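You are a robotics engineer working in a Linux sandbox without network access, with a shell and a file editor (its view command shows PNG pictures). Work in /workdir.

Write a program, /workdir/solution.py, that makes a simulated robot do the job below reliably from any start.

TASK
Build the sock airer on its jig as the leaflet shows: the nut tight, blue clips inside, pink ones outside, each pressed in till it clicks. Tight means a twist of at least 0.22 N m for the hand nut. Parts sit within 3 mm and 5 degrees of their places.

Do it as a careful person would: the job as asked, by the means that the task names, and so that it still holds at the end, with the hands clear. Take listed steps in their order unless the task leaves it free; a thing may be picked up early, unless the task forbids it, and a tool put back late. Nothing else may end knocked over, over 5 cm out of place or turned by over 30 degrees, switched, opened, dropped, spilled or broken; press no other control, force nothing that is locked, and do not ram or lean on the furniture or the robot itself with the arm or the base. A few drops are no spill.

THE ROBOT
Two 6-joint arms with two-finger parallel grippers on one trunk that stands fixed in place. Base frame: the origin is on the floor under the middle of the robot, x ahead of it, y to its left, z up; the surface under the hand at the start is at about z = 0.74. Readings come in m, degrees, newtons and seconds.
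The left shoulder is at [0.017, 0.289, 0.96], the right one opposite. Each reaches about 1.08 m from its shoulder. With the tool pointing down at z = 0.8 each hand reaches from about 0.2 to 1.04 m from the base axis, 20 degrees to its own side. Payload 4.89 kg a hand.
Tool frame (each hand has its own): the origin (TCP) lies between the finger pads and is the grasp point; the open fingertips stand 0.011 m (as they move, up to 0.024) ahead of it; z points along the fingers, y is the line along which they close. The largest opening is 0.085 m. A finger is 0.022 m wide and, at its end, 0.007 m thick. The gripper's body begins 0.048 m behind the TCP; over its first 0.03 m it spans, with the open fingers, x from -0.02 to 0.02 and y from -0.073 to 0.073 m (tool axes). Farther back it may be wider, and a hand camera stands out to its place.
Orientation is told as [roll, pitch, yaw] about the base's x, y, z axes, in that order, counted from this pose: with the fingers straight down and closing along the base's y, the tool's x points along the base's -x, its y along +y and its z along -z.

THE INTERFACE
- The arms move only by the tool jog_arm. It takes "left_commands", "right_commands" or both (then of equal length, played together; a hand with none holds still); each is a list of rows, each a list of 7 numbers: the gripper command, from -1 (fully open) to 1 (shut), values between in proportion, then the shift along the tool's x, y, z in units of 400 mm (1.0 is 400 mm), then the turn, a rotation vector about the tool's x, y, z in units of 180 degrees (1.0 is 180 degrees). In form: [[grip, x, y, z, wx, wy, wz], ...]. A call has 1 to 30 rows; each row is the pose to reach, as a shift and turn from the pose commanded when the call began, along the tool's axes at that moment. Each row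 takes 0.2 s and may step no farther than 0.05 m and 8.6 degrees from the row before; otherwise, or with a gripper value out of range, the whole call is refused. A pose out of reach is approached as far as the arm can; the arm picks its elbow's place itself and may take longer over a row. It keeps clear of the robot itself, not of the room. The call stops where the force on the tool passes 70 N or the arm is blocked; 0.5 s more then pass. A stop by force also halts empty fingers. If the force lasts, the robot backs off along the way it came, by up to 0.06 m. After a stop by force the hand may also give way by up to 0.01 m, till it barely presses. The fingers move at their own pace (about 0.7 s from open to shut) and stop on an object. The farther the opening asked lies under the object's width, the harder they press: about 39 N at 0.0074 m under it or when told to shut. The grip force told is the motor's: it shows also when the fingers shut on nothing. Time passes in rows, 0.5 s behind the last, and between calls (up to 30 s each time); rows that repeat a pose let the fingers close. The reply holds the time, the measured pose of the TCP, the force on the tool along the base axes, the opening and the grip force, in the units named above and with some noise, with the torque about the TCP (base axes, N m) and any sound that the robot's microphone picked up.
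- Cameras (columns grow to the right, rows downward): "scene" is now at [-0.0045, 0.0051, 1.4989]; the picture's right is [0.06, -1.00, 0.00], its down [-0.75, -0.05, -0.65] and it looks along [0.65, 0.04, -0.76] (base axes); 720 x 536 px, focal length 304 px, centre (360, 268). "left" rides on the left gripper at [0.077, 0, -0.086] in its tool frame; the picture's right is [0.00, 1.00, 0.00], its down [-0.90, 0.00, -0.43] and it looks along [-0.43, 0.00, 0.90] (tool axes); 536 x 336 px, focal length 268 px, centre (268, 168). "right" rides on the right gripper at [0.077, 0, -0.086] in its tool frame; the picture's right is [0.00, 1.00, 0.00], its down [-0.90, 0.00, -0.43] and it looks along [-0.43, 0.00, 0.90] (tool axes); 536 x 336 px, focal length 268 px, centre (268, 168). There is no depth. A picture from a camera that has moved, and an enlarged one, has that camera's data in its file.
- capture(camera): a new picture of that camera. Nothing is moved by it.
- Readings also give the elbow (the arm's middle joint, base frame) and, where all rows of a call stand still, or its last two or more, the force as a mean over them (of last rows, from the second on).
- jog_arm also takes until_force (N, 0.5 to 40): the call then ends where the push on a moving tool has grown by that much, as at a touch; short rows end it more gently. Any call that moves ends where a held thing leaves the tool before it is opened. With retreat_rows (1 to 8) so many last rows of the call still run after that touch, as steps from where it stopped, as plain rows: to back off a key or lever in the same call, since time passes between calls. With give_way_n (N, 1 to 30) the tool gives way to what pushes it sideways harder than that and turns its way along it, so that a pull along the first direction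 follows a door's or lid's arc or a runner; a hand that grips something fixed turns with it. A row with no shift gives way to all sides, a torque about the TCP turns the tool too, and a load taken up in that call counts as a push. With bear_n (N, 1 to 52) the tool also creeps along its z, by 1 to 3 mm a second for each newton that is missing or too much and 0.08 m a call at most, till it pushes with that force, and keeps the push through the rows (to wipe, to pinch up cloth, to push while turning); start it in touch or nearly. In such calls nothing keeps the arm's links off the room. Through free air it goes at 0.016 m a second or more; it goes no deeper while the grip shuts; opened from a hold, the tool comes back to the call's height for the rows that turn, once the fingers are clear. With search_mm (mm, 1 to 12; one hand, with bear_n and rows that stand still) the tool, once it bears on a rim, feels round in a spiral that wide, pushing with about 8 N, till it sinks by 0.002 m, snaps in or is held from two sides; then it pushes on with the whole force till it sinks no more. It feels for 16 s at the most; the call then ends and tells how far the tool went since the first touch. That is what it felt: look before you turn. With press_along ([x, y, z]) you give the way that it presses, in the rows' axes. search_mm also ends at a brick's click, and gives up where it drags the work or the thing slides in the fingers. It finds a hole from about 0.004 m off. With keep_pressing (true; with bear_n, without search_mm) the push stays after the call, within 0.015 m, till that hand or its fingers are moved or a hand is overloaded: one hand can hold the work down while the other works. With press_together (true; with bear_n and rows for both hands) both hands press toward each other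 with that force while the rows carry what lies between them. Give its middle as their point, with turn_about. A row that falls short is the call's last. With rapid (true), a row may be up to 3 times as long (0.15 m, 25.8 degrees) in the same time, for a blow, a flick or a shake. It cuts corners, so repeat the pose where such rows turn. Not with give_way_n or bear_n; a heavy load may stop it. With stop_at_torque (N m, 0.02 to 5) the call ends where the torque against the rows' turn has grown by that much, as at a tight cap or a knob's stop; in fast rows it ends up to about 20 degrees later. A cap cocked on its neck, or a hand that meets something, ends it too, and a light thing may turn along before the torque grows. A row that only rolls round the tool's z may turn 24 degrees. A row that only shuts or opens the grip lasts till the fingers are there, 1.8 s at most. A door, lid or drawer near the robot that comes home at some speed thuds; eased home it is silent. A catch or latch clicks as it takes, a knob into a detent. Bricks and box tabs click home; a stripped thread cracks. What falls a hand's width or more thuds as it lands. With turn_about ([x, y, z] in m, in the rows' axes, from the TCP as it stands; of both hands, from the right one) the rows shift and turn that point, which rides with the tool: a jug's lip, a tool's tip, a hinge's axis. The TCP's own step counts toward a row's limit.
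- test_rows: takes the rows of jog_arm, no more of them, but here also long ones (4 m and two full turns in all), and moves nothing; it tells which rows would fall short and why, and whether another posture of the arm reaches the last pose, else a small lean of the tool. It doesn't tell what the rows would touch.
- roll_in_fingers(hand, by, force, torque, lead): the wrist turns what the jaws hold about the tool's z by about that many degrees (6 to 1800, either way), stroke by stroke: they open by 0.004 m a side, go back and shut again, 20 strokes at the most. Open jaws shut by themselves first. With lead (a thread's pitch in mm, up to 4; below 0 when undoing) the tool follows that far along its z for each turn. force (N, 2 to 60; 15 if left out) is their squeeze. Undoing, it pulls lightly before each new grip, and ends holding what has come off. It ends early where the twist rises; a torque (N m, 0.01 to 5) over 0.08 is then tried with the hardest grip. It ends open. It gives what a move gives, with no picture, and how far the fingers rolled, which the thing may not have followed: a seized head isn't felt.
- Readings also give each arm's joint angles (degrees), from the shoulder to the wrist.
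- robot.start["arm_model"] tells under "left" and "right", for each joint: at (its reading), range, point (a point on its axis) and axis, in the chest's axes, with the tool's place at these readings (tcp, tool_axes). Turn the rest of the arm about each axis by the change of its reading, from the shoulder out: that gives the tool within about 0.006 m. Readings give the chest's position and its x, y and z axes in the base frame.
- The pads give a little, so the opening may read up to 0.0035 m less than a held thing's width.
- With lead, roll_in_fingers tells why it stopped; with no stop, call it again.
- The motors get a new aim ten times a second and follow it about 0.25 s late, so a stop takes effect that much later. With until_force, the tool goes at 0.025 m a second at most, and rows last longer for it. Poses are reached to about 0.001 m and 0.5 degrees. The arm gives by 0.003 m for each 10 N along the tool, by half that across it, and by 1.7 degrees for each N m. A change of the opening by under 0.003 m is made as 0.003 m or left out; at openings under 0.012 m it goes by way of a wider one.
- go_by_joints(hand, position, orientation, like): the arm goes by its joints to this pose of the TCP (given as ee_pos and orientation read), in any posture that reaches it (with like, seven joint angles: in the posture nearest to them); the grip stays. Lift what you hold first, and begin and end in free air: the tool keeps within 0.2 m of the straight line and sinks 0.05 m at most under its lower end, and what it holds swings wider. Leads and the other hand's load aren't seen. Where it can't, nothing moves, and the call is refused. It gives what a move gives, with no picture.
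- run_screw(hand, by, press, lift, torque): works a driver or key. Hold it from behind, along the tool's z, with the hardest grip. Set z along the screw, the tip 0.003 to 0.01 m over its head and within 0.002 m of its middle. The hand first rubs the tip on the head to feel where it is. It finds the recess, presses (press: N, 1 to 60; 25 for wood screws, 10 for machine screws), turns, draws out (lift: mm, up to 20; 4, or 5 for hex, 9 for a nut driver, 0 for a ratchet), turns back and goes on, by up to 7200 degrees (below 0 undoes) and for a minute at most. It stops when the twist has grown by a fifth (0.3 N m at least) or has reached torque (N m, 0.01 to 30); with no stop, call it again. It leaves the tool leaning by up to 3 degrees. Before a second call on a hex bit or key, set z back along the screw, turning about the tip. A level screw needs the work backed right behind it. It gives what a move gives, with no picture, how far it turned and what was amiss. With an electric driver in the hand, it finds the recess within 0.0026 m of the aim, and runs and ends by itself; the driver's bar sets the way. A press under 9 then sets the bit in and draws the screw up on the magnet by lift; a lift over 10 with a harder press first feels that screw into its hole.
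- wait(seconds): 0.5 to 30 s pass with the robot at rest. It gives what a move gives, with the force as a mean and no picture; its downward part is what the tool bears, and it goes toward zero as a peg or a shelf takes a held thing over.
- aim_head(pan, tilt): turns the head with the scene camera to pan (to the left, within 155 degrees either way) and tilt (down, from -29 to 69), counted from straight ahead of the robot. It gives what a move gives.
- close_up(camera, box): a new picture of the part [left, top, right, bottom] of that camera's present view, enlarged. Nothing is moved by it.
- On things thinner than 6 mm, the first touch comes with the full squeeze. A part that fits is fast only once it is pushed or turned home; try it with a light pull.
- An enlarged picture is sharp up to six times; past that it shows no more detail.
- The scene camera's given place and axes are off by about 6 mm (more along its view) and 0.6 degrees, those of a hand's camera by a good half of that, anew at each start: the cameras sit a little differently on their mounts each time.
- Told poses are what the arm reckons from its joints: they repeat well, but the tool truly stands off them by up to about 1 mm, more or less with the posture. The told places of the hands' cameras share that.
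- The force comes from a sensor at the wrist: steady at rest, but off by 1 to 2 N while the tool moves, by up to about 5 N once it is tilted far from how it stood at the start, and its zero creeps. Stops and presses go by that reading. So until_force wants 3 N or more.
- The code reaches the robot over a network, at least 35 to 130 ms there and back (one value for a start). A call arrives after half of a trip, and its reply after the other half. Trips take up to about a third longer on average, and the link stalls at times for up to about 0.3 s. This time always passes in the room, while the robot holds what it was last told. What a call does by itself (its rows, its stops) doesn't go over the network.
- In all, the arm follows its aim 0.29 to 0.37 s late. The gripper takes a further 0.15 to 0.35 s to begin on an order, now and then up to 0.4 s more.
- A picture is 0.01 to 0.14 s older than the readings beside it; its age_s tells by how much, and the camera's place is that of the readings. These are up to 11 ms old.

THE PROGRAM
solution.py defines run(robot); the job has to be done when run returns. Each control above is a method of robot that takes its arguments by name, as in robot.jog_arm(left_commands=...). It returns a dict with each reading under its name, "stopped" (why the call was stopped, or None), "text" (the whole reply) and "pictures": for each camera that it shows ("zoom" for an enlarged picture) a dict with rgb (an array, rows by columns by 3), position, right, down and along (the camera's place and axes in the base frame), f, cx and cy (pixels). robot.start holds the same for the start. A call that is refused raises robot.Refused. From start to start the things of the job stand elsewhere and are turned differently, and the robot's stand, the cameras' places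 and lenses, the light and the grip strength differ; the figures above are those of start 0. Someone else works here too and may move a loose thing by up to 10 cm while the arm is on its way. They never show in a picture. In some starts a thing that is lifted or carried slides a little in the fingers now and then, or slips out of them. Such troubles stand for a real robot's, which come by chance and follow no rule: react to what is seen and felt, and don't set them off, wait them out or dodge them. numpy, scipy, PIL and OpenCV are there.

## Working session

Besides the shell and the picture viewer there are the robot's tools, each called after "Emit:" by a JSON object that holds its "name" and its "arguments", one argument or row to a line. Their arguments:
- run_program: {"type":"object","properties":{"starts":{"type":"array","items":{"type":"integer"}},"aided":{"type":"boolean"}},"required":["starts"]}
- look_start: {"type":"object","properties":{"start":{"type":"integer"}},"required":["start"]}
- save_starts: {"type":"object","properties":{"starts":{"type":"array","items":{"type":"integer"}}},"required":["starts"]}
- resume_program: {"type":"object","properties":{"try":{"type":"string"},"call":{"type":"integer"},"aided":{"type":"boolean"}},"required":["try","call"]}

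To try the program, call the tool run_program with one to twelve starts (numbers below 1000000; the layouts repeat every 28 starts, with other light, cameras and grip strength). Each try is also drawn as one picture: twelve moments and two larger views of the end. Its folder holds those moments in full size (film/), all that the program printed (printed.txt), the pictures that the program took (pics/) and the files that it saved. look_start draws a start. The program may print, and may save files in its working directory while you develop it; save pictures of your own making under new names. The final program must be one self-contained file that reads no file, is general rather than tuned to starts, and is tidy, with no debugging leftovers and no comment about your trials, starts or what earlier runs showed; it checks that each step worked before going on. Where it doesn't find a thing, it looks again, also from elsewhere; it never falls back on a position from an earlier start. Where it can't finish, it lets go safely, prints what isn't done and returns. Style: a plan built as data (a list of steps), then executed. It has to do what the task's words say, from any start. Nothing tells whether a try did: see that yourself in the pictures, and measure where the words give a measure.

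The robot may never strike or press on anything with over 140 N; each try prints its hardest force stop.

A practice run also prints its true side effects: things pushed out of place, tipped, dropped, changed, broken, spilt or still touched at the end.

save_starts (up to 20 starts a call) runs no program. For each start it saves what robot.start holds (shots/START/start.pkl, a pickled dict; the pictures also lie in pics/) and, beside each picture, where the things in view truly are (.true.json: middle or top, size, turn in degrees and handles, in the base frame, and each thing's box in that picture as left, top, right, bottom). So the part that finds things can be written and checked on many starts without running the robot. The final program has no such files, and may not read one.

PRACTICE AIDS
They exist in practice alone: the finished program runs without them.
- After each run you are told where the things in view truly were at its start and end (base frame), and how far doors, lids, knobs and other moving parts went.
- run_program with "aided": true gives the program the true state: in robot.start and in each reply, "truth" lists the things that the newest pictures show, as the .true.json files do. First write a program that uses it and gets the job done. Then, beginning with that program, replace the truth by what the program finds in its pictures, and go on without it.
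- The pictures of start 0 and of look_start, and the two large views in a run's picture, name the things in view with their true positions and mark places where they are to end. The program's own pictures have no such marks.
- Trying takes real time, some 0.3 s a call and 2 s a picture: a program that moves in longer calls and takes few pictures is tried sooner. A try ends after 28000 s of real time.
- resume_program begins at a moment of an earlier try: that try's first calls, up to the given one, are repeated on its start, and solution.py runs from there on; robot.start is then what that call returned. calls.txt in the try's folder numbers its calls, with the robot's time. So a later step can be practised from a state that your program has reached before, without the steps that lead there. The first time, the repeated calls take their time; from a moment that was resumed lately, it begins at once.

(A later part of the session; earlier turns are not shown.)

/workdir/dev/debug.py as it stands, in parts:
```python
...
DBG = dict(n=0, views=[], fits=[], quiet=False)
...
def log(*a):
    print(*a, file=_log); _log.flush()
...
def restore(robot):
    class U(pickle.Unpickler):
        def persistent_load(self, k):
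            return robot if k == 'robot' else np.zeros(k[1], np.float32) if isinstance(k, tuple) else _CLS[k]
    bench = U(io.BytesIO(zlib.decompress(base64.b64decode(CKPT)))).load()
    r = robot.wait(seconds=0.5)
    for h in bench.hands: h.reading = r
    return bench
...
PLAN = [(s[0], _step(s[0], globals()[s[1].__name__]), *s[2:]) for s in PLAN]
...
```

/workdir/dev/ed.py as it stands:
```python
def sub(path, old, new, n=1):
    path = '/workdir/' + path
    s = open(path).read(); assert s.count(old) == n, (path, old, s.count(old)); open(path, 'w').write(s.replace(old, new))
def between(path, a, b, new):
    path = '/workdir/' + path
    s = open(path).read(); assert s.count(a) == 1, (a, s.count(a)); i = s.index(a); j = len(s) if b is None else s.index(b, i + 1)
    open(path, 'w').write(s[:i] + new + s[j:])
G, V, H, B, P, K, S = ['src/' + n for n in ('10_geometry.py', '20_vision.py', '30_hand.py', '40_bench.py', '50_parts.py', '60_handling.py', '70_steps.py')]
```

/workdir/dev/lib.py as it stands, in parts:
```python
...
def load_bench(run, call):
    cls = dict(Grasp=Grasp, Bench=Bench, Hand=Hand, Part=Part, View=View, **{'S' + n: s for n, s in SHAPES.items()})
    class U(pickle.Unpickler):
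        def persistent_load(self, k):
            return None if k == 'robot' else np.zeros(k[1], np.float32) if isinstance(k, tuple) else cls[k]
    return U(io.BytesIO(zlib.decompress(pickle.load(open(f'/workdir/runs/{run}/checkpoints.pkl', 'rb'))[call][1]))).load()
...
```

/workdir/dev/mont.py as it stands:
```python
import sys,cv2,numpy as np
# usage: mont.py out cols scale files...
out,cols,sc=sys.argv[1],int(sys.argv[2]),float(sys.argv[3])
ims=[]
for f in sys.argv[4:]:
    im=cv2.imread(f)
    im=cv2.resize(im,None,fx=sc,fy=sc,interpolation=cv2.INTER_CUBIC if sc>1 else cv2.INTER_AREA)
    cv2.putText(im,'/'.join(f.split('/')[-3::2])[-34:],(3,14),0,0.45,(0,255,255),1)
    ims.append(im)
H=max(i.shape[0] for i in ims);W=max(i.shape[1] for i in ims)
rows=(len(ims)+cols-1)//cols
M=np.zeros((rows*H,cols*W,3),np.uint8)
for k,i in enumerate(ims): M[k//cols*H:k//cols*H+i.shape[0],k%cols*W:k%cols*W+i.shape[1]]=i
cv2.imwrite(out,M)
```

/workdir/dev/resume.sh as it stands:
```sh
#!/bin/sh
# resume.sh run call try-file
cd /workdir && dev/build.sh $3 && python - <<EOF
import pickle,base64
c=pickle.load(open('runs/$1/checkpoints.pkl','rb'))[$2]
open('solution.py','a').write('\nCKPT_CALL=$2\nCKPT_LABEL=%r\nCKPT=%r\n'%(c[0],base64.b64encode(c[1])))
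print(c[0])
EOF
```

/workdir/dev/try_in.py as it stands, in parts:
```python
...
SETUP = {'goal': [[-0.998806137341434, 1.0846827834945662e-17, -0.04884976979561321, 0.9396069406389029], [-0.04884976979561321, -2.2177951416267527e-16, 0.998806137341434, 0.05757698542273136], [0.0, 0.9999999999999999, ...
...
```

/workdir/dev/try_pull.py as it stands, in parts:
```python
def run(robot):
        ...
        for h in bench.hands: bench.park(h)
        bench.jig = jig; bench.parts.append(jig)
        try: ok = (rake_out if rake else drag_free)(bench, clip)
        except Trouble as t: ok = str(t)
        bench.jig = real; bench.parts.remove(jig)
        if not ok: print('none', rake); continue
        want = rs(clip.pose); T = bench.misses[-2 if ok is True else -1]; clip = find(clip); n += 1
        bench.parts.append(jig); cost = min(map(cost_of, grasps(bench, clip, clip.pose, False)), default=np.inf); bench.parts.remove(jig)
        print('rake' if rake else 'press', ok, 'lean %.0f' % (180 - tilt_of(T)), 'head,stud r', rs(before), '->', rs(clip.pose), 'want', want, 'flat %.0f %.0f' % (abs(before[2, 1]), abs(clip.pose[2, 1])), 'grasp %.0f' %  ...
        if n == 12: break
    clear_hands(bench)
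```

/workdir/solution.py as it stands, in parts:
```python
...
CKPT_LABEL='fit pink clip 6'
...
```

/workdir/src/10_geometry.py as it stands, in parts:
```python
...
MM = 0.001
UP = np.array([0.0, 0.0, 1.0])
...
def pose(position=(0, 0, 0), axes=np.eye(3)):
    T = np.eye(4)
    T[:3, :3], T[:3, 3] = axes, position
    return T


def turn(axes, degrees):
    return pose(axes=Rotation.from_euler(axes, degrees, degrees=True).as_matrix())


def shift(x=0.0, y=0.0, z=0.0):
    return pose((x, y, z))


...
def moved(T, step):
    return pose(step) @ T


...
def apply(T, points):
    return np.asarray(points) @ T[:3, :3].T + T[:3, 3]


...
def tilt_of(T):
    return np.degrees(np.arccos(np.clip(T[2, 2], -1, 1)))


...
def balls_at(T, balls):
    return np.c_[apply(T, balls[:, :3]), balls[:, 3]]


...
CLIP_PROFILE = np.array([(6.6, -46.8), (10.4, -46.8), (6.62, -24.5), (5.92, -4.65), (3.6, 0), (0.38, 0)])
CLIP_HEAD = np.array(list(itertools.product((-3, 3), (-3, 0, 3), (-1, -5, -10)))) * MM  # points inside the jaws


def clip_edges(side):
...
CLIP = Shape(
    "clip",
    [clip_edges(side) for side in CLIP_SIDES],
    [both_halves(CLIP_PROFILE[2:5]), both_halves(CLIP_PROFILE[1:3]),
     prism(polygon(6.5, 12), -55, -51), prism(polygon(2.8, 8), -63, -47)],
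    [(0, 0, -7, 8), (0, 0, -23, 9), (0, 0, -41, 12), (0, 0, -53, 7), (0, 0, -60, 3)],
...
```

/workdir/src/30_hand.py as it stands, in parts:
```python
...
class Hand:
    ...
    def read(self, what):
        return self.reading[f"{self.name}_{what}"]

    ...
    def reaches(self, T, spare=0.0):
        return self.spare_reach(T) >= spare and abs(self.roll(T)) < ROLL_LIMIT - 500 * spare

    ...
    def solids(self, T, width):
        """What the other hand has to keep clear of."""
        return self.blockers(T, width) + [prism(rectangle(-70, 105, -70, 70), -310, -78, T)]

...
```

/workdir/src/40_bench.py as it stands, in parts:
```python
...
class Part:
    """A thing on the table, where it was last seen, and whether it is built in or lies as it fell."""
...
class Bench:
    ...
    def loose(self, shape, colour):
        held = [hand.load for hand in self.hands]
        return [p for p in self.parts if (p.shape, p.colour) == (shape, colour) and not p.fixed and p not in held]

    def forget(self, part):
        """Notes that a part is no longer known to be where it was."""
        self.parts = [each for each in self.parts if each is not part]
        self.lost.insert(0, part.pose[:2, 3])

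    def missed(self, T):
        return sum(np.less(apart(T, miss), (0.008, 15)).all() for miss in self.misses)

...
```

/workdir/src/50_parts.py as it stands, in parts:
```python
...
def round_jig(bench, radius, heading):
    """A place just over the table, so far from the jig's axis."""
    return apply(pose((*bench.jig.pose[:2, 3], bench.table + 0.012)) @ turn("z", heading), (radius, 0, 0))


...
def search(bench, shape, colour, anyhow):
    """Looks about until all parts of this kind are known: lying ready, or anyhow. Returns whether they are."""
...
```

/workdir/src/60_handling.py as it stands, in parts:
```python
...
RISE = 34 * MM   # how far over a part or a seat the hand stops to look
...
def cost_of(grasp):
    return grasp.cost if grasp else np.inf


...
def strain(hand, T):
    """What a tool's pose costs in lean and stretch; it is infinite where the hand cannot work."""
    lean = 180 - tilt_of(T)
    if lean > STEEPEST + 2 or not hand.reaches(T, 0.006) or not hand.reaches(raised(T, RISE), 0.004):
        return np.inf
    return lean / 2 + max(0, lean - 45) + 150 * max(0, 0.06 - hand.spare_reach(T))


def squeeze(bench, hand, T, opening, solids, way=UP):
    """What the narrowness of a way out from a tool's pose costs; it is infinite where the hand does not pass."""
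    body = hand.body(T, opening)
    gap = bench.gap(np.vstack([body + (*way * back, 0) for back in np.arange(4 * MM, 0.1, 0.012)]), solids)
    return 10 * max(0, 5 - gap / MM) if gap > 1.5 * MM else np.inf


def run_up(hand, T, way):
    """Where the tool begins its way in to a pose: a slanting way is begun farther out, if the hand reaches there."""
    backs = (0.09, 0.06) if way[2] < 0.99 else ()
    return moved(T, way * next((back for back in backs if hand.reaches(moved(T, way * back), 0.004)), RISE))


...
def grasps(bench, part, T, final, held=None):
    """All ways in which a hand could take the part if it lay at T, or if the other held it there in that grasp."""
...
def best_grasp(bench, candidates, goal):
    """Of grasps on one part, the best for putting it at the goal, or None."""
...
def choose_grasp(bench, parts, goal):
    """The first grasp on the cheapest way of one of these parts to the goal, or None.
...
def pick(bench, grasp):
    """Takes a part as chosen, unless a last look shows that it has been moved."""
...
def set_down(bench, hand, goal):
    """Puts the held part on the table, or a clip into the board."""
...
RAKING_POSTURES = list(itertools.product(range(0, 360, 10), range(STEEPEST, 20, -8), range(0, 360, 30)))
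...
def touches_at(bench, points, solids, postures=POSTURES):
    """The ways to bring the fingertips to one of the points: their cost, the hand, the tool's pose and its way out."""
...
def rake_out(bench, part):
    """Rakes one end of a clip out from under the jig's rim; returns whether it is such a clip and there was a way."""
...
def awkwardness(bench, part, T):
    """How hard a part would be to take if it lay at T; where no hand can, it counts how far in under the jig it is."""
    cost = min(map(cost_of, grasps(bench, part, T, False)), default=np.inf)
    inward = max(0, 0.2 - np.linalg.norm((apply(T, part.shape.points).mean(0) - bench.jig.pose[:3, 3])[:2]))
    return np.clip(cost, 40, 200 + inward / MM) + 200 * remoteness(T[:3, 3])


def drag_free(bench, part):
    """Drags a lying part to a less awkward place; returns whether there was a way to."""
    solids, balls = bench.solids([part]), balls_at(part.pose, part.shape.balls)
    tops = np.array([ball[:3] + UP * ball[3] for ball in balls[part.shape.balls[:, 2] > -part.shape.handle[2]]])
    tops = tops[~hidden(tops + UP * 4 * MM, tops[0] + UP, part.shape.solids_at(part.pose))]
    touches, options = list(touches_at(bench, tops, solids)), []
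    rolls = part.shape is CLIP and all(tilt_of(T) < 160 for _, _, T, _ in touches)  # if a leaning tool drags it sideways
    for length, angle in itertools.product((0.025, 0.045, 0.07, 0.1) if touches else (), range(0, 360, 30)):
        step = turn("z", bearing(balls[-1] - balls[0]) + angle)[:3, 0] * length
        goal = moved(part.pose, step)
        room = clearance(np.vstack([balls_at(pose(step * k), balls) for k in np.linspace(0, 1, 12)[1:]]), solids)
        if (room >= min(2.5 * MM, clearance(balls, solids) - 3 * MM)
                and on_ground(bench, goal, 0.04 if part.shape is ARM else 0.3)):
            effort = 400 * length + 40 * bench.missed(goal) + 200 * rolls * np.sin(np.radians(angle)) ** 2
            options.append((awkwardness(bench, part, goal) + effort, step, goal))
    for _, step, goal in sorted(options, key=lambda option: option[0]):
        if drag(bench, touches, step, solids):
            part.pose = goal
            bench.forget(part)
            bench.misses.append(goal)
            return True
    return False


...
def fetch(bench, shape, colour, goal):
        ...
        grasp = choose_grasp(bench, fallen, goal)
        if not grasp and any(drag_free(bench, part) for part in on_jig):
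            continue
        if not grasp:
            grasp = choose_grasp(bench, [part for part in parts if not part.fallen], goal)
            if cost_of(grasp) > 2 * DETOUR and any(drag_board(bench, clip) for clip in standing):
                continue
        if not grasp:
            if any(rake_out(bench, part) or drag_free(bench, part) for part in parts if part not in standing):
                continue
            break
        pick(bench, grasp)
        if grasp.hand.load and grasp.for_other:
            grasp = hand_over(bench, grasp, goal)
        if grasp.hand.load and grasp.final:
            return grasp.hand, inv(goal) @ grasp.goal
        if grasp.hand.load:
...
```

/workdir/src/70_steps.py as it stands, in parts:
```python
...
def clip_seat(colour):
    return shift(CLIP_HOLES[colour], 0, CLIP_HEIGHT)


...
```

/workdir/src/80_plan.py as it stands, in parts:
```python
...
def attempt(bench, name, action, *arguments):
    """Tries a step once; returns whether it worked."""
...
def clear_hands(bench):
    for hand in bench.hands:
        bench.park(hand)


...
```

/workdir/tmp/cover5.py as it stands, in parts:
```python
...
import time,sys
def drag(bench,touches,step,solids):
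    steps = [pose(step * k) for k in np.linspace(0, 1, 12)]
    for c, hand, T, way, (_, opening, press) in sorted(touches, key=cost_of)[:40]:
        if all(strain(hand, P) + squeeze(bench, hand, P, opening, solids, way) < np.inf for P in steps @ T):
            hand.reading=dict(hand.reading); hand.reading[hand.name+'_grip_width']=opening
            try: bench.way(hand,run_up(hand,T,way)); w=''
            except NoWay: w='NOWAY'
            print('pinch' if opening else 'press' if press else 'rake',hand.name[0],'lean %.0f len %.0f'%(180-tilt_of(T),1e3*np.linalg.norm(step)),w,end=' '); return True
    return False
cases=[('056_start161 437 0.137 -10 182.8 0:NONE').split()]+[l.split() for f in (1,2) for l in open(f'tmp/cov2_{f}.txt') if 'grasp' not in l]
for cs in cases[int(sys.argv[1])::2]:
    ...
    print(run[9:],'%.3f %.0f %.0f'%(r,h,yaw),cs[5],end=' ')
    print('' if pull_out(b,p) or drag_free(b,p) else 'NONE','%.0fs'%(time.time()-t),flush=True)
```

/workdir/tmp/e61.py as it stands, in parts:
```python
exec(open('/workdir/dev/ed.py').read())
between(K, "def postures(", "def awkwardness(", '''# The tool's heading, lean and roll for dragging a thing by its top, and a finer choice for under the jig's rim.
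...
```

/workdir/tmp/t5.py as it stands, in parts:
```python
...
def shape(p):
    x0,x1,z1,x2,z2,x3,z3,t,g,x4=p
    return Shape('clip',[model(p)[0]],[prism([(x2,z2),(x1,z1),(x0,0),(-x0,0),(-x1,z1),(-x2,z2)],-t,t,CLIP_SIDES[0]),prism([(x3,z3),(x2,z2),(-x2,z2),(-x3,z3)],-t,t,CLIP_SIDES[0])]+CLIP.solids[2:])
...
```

```bash
cd /workdir; grep -v "^  fit" runs/061_start161/log.txt | grep -B26 Traceback | cut -c1-190; python dev/mont.py tmp/a.png 3 0.6 $(ls runs/061_start161/pics/*.png | tail -6)
```

```text
    t1660.2 r 6  [0.56, -0.4145, 0.8793] [-31.8, 15.3, 112.9] F [0.5, -0.7, 0.5] w 0.0853 0.2 
    t1663.3 r 9  [0.6597, -0.5136, 0.8947] [-9.3, -34.0, 106.3] F [-0.2, -0.9, 1.4] w 0.0853 0.2 
    t1666.1 r 8  [0.7515, -0.4174, 0.8925] [27.3, -23.0, 127.3] F [1.1, -0.3, 2.5] w 0.0853 0.1 
    t1668.9 r 8  [0.6501, -0.3246, 0.8769] [28.1, 22.0, 145.1] F [1.4, -0.1, 1.5] w 0.0853 0.0 
CARVE -> 396
MAKE_OUT clip 396 [664.8 -440.3 748.8 | -65.87 0.80 90.66] -> [663.8 -411.8 746.1 | -90.61 -0.45 0.49] seen 0.89
    t1686.5 r 23  [0.3591, -0.5995, 1.079] [0.3, -0.1, -0.2] F [0.3, -0.5, 0.7] w 0.0853 0.1 
DRAG_FREE [663.8 -411.8 746.1 | -90.61 -0.45 0.49]
    t1718.7 r 2  [0.3591, -0.5995, 1.079] [0.2, -0.1, -0.1] F [0.3, -0.6, 1.0] w 0.0 36.2 
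    t1723.5 r 20  [0.6273, -0.3553, 0.8411] [-0.1, 44.8, 119.9] F [0.6, -0.5, 1.4] w 0.0 36.3 
    t1725.4 r 6  [0.6471, -0.3895, 0.8031] [0.4, 45.2, 120.1] F [0.6, 0.0, 1.3] w 0.0 36.1 
    t1732.2 r 30 {'until_force': 4} [0.6592, -0.4101, 0.779] [0.4, 45.2, 120.2] F [0.2, 0.0, 1.3] w 0.0 36.6 
    t1735.1 r 11 {'until_force': 4} [0.6591, -0.41, 0.768] [0.4, 45.2, 120.2] F [0.7, -0.3, 1.0] w 0.0 36.6 
    t1736.7 r 2  [0.659, -0.41, 0.768] [0.4, 45.2, 120.2] F [0.5, -0.3, 1.4] w 0.0041 0.2 
    t1738.0 r 3  [0.6559, -0.4052, 0.7732] [0.4, 45.2, 120.2] F [0.8, -0.2, 1.2] w 0.0041 0.0 
    t1739.8 r 5  [0.6438, -0.3841, 0.7982] [0.3, 45.2, 120.2] F [1.0, 0.0, 1.0] w 0.0041 0.0 
DRAG_FREE -> True [663.5 -366.8 746.1 | -90.61 -0.45 0.49]
EXAMINE pink [ 663.63 -386.29  746.32]
    t1742.5 r 8  [0.6562, -0.3685, 0.9151] [0.0, -0.2, 112.9] F [0.6, -0.8, 1.2] w 0.0041 0.0 
    t1744.6 r 2  [0.6562, -0.3685, 0.915] [0.0, -0.1, 112.9] F [0.3, -0.7, 1.2] w 0.0853 0.1 
    t1747.1 r 6  [0.5612, -0.3682, 0.8812] [-33.3, 11.5, 107.1] F [0.0, -0.6, 0.0] w 0.0853 0.0 
    t1750.1 r 9  [0.6622, -0.4671, 0.896] [-3.5, -34.8, 95.8] F [-0.2, -0.3, 1.2] w 0.0853 0.1 
    t1752.9 r 8  [0.7522, -0.3695, 0.8899] [30.5, -17.8, 117.9] F [1.0, -0.5, 2.4] w 0.0853 0.2 
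    t1755.7 r 8  [0.6514, -0.2782, 0.878] [24.7, 25.0, 137.5] F [0.6, -0.4, 1.5] w 0.0853 0.1 
CARVE -> 111
MAKE_OUT clip 111 [629.1 -482.3 750.6 | 169.84 71.58 136.31] -> [628.0 -478.4 739.5 | -171.07 -14.38 91.81] seen 0.35
Traceback (most recent call last):
```

View /workdir/tmp/a.png

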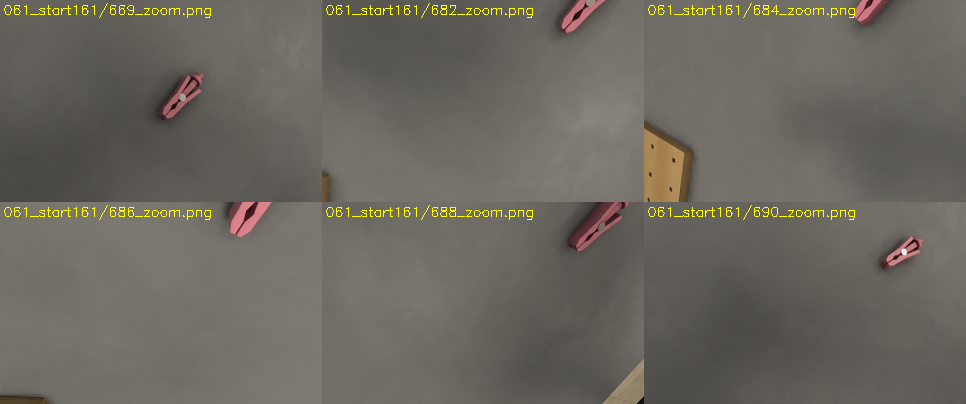

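```bash
cd /workdir && cat > tmp/e62.py <<'EOF'
exec(open('/workdir/dev/ed.py').read())
sub(G, "  # points inside the jaws\n", "  # points inside the jaws\nCLIP_WAIST = np.array([(0, 0, z, 8) for z in (-14, -25, -38)]) * MM  # pressed nearer an end, it tips or shoots off\n")
sub(K, '''    tops = np.array([ball[:3] + UP * ball[3] for ball in balls[part.shape.balls[:, 2] > -part.shape.handle[2]]])
''', '''    firm = balls_at(part.pose, CLIP_WAIST) if part.shape is CLIP else balls[balls[:, 3] > 5 * MM]
    tops = firm[:, :3] + UP * firm[:, 3:]
''')
sub(K, "  # if a leaning tool drags it sideways", "")
sub(K, '''    """Drags a lying part to a less awkward place; returns whether there was a way to."""
''', '''    """Drags a lying part to a less awkward place; returns whether there was a way to.

    Under a leaning tool a clip rolls over unless it is dragged lengthwise.
    """
''')
EOF
python tmp/e62.py; awk 'length>120{print FILENAME": "FNR}' src/*.py
cat > tmp/c161c.py <<'EOF'
s=open('/workdir/tmp/cover5.py').read(); exec(s[:s.index('cases=')])
for a,out in eval(sys.argv[1]):
    b=load_bench('056_start161',437); clip=b.loose(CLIP,'pink')[0]; firsts=grasps(b,clip,clip.pose,False)
    T=pose((0.8596,0.0576-0.008,b.table+0.0063))@turn('z',182.8+a)@turn('x',90)@shift(z=0.008-out*MM)
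    lay=cost_of(best_grasp(b,firsts,T))
    b.parts.remove(clip); p=Part(CLIP,'pink',T); p.fallen=True; b.parts.append(p); t=time.time()
    print(a,out,np.round(1000*np.linalg.norm((apply(T,[(0,0,0),(0,0,-0.063)])-b.jig.pose[:3,3])[:,:2],axis=1)),'lay',lay,end=' ')
    g=choose_grasp(b,[p],b.built['arm',5].pose@clip_seat('pink'))
    print('grasp %.0f'%g.cost if g else '' if rake_out(b,p) or drag_free(b,p) else 'NONE',np.round(1000*(p.pose-T)[:3,3]),'%.0fs'%(time.time()-t),flush=True)
EOF
(python tmp/c161c.py "[(0,0),(25,0),(40,0),(55,0),(70,0)]" > tmp/s1.txt 2>&1 & python tmp/c161c.py "[(40,25),(40,45),(55,25),(55,45),(55,70)]" > tmp/s2.txt 2>&1; wait); cat tmp/s1.txt tmp/s2.txt
```

```text
0 0 [133. 147.] lay inf Traceback (most recent call last):
  File "/workdir/tmp/c161c.py", line 9, in <module>
    print('grasp %.0f'%g.cost if g else '' if rake_out(b,p) or drag_free(b,p) else 'NONE',np.round(1000*(p.pose-T)[:3,3]),'%.0fs'%(time.time()-t),flush=True)
                                              ~~~~~~~~^^^^^
  File "src", line 1724, in rake_out
TypeError: drag() got an unexpected keyword argument 'press'
40 25 [146. 197.] lay inf Traceback (most recent call last):
  File "/workdir/tmp/c161c.py", line 9, in <module>
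    print('grasp %.0f'%g.cost if g else '' if rake_out(b,p) or drag_free(b,p) else 'NONE',np.round(1000*(p.pose-T)[:3,3]),'%.0fs'%(time.time()-t),flush=True)
                                                               ~~~~~~~~~^^^^^
  File "src", line 1759, in drag_free
  File "<string>", line 6, in drag
  File "src", line 1258, in cost_of
AttributeError: 'tuple' object has no attribute 'cost'. Did you mean: 'count'?
```

```bash
cd /workdir && python - <<'EOF'
s=open('tmp/cover5.py').read()
i=s.index('def drag'); j=s.index('cases=')
s=s[:i]+'''def drag(bench,touches,step,solids,press=3):
    global LAST
    steps = [pose(step * k) for k in np.linspace(0, 1, 12)]
    for c, hand, T, way in sorted(touches, key=lambda t:t[0])[:40]:
        if hand.reaches(moved(T, step + way * (RISE + 0.01))) and all(strain(hand, P) + squeeze(bench, hand, P, 0, solids, way) < np.inf for P in steps @ T):
            hand.reading=dict(hand.reading); hand.reading[hand.name+'_grip_width']=0
            try: bench.way(hand,run_up(hand,T,way)); w=''
            except NoWay: w='NOWAY'
            LAST=(hand.name,T,way,step)
            print('press' if press else 'rake',hand.name[0],'lean %.0f len %.0f'%(180-tilt_of(T),1e3*np.linalg.norm(step)),w,end=' '); return True
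    return False
'''+s[j:].replace('pull_out','rake_out')
open('tmp/cover5.py','w').write(s)
EOF
(python tmp/c161c.py "[(0,0),(25,0),(40,0),(55,0),(70,0)]" > tmp/s1.txt 2>&1 & python tmp/c161c.py "[(40,25),(40,45),(55,25),(55,45),(55,70)]" > tmp/s2.txt 2>&1; wait); cat tmp/s1.txt tmp/s2.txt
```

```text
0 0 [133. 147.] lay inf rake r lean 56 len 55   [14.  1.  0.] 33s
25 0 [130. 167.] lay inf rake r lean 48 len 55   [12.  6.  0.] 31s
40 0 [128. 176.] lay inf rake r lean 48 len 55   [10.  9.  0.] 32s
55 0 [127. 182.] lay inf rake l lean 24 len 55   [ 7. 12.  0.] 32s
70 0 [126. 187.] lay inf rake l lean 24 len 55   [12.  7.  0.] 30s
40 25 [146. 197.] lay inf press r lean 63 len 45   [44. 10.  0.] 64s
40 45 [161. 215.] lay inf grasp 145 [0. 0. 0.] 1s
55 25 [148. 206.] lay inf press l lean 9 len 25   [22. 12.  0.] 76s
55 45 [166. 225.] lay inf grasp 106 [0. 0. 0.] 2s
55 70 [189. 248.] lay inf grasp 109 [0. 0. 0.] 2s
```

```bash
cd /workdir && cat > tmp/e63.py <<'EOF'
exec(open('/workdir/dev/ed.py').read())
sub(K, '''for _, _, T, _ in touches)
''', '''for _, _, T, _ in touches)
    limit = awkwardness(bench, part, part.pose) if rolls else np.inf
''')
sub(K, '''            effort = 400 * length + 40 * bench.missed(goal) + 200 * rolls * np.sin(np.radians(angle)) ** 2
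''', '''            effort = 400 * length + 40 * bench.missed(goal) + 400 * rolls * np.sin(np.radians(angle)) ** 2
''')
sub(K, '''    for _, step, goal in sorted(options, key=lambda option: option[0]):
        if drag(bench, touches, step, solids):
''', '''    for cost, step, goal in sorted(options, key=lambda option: option[0]):
        if cost < limit and drag(bench, touches, step, solids):
''')
sub(K, "rake_out(bench, part) or drag_free(bench, part)", "drag_free(bench, part) or rake_out(bench, part)")
EOF
python tmp/e63.py; awk 'length>120{print FILENAME": "FNR}' src/*.py
cat > dev/try_in.tpl <<'EOF'


# ---- practice only: lays the last pink clip down, nudges it under the rim, forgets it, then runs the real step
def run(robot):
    bench = restore(robot); DBG['bench'] = bench
    clip = bench.loose(CLIP, 'pink')[0]; r, h, yaw = @SETUP@
    c = round_jig(bench, r, h); c[2] = bench.table + 0.0063
    target = pose(c) @ turn('z', yaw) @ turn('x', 90) @ shift(z=0.031)
    out = target[:3, 0] * np.sign(target[:3, 0] @ (c - bench.jig.pose[:3, 3]))
    firsts = grasps(bench, clip, clip.pose, False)
    g = next(filter(None, (best_grasp(bench, firsts, moved(target, out * d)) for d in np.arange(0.03, 0.13, 0.01))))
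    pick(bench, g); set_down(bench, g.hand, g.goal)
    def rs(T): return np.round(1000 * np.linalg.norm((apply(T, [(0, 0, 0), (0, 0, -0.063)]) - bench.jig.pose[:3, 3])[:, :2], axis=1)).tolist()
    for _ in range(8):
        need, z = max(((apply(clip.pose, -UP * z) - apply(target, -UP * z)) @ out, z) for z in (0.007, 0.052))
        print('setup', rs(clip.pose), round(need * 1000))
        if need < 0.007: break
        p = apply(clip.pose, -UP * z) + out * 0.024; p[2] = bench.table + 0.002
        touches = list(touches_at(bench, p[None], bench.solids(), RAKING_POSTURES)); solids = bench.solids([clip])
        for less in (0, 0.005, 0.01):
            step = -out * (min(need, 0.035) + 0.014 - less)
            ok = [t for t in touches if squeeze(bench, t[1], moved(t[2], step), 0, solids, t[3]) < np.inf]
            if drag(bench, ok, step, solids, 0): break
        else: break
        clip.pose = moved(clip.pose, step / 3); bench.forget(clip); search(bench, CLIP, 'pink', True); clip = bench.loose(CLIP, 'pink')[0]
    bench.forget(clip); bench.misses = []; log('SETUP DONE')
    first = [s[0] for s in PLAN].index(CKPT_LABEL)
    for _ in range(3):
        if attempt(bench, *PLAN[first]): print('fitted'); break
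        attempt(bench, "free the hands", recover)
    clear_hands(bench)
EOF
cat > dev/try_in.sh <<'EOF'
#!/bin/sh
cd /workdir && sed "s/@SETUP@/$3, $4, $5/" dev/try_in.tpl > dev/try_in.py && dev/resume.sh $1 $2 dev/try_in.py
EOF
dev/try_in.sh 056_start161 437 0.137 -10 182.8; nohup python tmp/cover5.py 0 > tmp/cov5_0.txt 2>&1 &
```

```text
imports
fit pink clip 6
```

Emit:
{"name": "resume_program", "arguments": {
  "try": "056_start161",
  "call": 437
}}

```text
start 161: the program ran to its end; ended at 1027 s after 5 calls; force stops 0; side effects: none; picture: runs/062_start161/film.png
truly, at the start (base frame, m): airer arm middle [0.959, 0.124, 0.747], turned -45.0 degrees; airer arm middle [0.642, 0.331, 0.747], turned -42.0 degrees; airer arm middle [0.748, 0.535, 0.747], turned 102.0 degrees; airer arm middle [0.593, 0.518, 0.747], turned -32.0 degrees; airer arm middle [0.714, 0.432, 0.747], turned 12.0 degrees; airer arm middle [0.81, 0.382, 0.747], turned 88.0 degrees; sock clip middle [0.905, -0.231, 0.778], turned 7.0 degrees; sock clip middle [0.853, -0.237, 0.778], turned 7.0 degrees; sock clip middle [0.796, -0.198, 0.778], turned 7.0 degrees; sock clip middle [0.899, -0.186, 0.778], turned 7.0 degrees; sock clip middle [0.785, -0.107, 0.778], turned 7.0 degrees; sock clip middle [0.79, -0.152, 0.778], turned 7.0 degrees; sock clip middle [0.837, -0.1, 0.778], turned 7.0 degrees; sock clip middle [0.848, -0.192, 0.778], turned 7.0 degrees; sock clip middle [0.894, -0.14, 0.778], turned 7.0 degrees; sock clip middle [0.842, -0.146, 0.778], turned 7.0 degrees
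truly, at the end (base frame, m): airer arm middle [0.727, -0.031, 0.825], turned -88.0 degrees; airer arm middle [0.796, 0.011, 0.825], turned -28.0 degrees; airer arm middle [0.655, 0.008, 0.825], turned -149.0 degrees; airer arm middle [0.654, 0.089, 0.825], turned 152.0 degrees; airer arm middle [0.724, 0.131, 0.825], turned 91.0 degrees; airer arm middle [0.794, 0.092, 0.825], turned 32.0 degrees; sock clip middle [0.658, 0.01, 0.854], turned 31.0 degrees; sock clip middle [0.657, 0.087, 0.854], turned -28.0 degrees; sock clip middle [0.791, 0.091, 0.854], turned 32.0 degrees; sock clip middle [0.724, 0.128, 0.854], turned 91.0 degrees; sock clip middle [0.727, -0.028, 0.854], turned 92.0 degrees; sock clip middle [0.611, -0.018, 0.854], turned 31.0 degrees; sock clip middle [0.723, 0.182, 0.854], turned 91.0 degrees; sock clip middle [0.802, -0.244, 0.778], turned 7.0 degrees; hand nut middle [0.725, 0.05, 0.842], turned -129.0 degrees; clip board middle [0.845, -0.169, 0.747], turned -83.0 degrees
CRASH AttributeError("'NoneType' object has no attribute 'fallen' and no __dict__ for setting new attributes")
```

```bash
cd /workdir && ls && cat dev/try_in.tpl && cat dev/try_in.sh && cat tmp/cov5_0.txt | tail -30; wc -l src/*.py
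```

```text
__pycache__
dev
pics
runs
shots
solution.py
src
start0
tmp


# ---- practice only: lays the last pink clip down, nudges it under the rim, forgets it, then runs the real step
def run(robot):
    bench = restore(robot); DBG['bench'] = bench
    clip = bench.loose(CLIP, 'pink')[0]; r, h, yaw = @SETUP@
    c = round_jig(bench, r, h); c[2] = bench.table + 0.0063
    target = pose(c) @ turn('z', yaw) @ turn('x', 90) @ shift(z=0.031)
    out = target[:3, 0] * np.sign(target[:3, 0] @ (c - bench.jig.pose[:3, 3]))
    firsts = grasps(bench, clip, clip.pose, False)
    g = next(filter(None, (best_grasp(bench, firsts, moved(target, out * d)) for d in np.arange(0.03, 0.13, 0.01))))
    pick(bench, g); set_down(bench, g.hand, g.goal)
    def rs(T): return np.round(1000 * np.linalg.norm((apply(T, [(0, 0, 0), (0, 0, -0.063)]) - bench.jig.pose[:3, 3])[:, :2], axis=1)).tolist()
    for _ in range(8):
        need, z = max(((apply(clip.pose, -UP * z) - apply(target, -UP * z)) @ out, z) for z in (0.007, 0.052))
        print('setup', rs(clip.pose), round(need * 1000))
        if need < 0.007: break
        p = apply(clip.pose, -UP * z) + out * 0.024; p[2] = bench.table + 0.002
        touches = list(touches_at(bench, p[None], bench.solids(), RAKING_POSTURES)); solids = bench.solids([clip])
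        for less in (0, 0.005, 0.01):
            step = -out * (min(need, 0.035) + 0.014 - less)
            ok = [t for t in touches if squeeze(bench, t[1], moved(t[2], step), 0, solids, t[3]) < np.inf]
            if drag(bench, ok, step, solids, 0): break
        else: break
        clip.pose = moved(clip.pose, step / 3); bench.forget(clip); search(bench, CLIP, 'pink', True); clip = bench.loose(CLIP, 'pink')[0]
    bench.forget(clip); bench.misses = []; log('SETUP DONE')
    first = [s[0] for s in PLAN].index(CKPT_LABEL)
    for _ in range(3):
        if attempt(bench, *PLAN[first]): print('fitted'); break
        attempt(bench, "free the hands", recover)
    clear_hands(bench)
#!/bin/sh
cd /workdir && sed "s/@SETUP@/$3, $4, $5/" dev/try_in.tpl > dev/try_in.py && dev/resume.sh $1 $2 dev/try_in.py
161 0.137 -10 183 0:NONE rake r lean 56 len 55   32s
207 0.147 31 330 0:drag rake l lean 40 len 55   38s
198 0.131 -63 53 0:drag NONE 69s
210 0.138 -20 347 0:drag NONE 33s
  276 src/10_geometry.py
  258 src/20_vision.py
  223 src/30_hand.py
  248 src/40_bench.py
  238 src/50_parts.py
  575 src/60_handling.py
  189 src/70_steps.py
   54 src/80_plan.py
 2061 total
```

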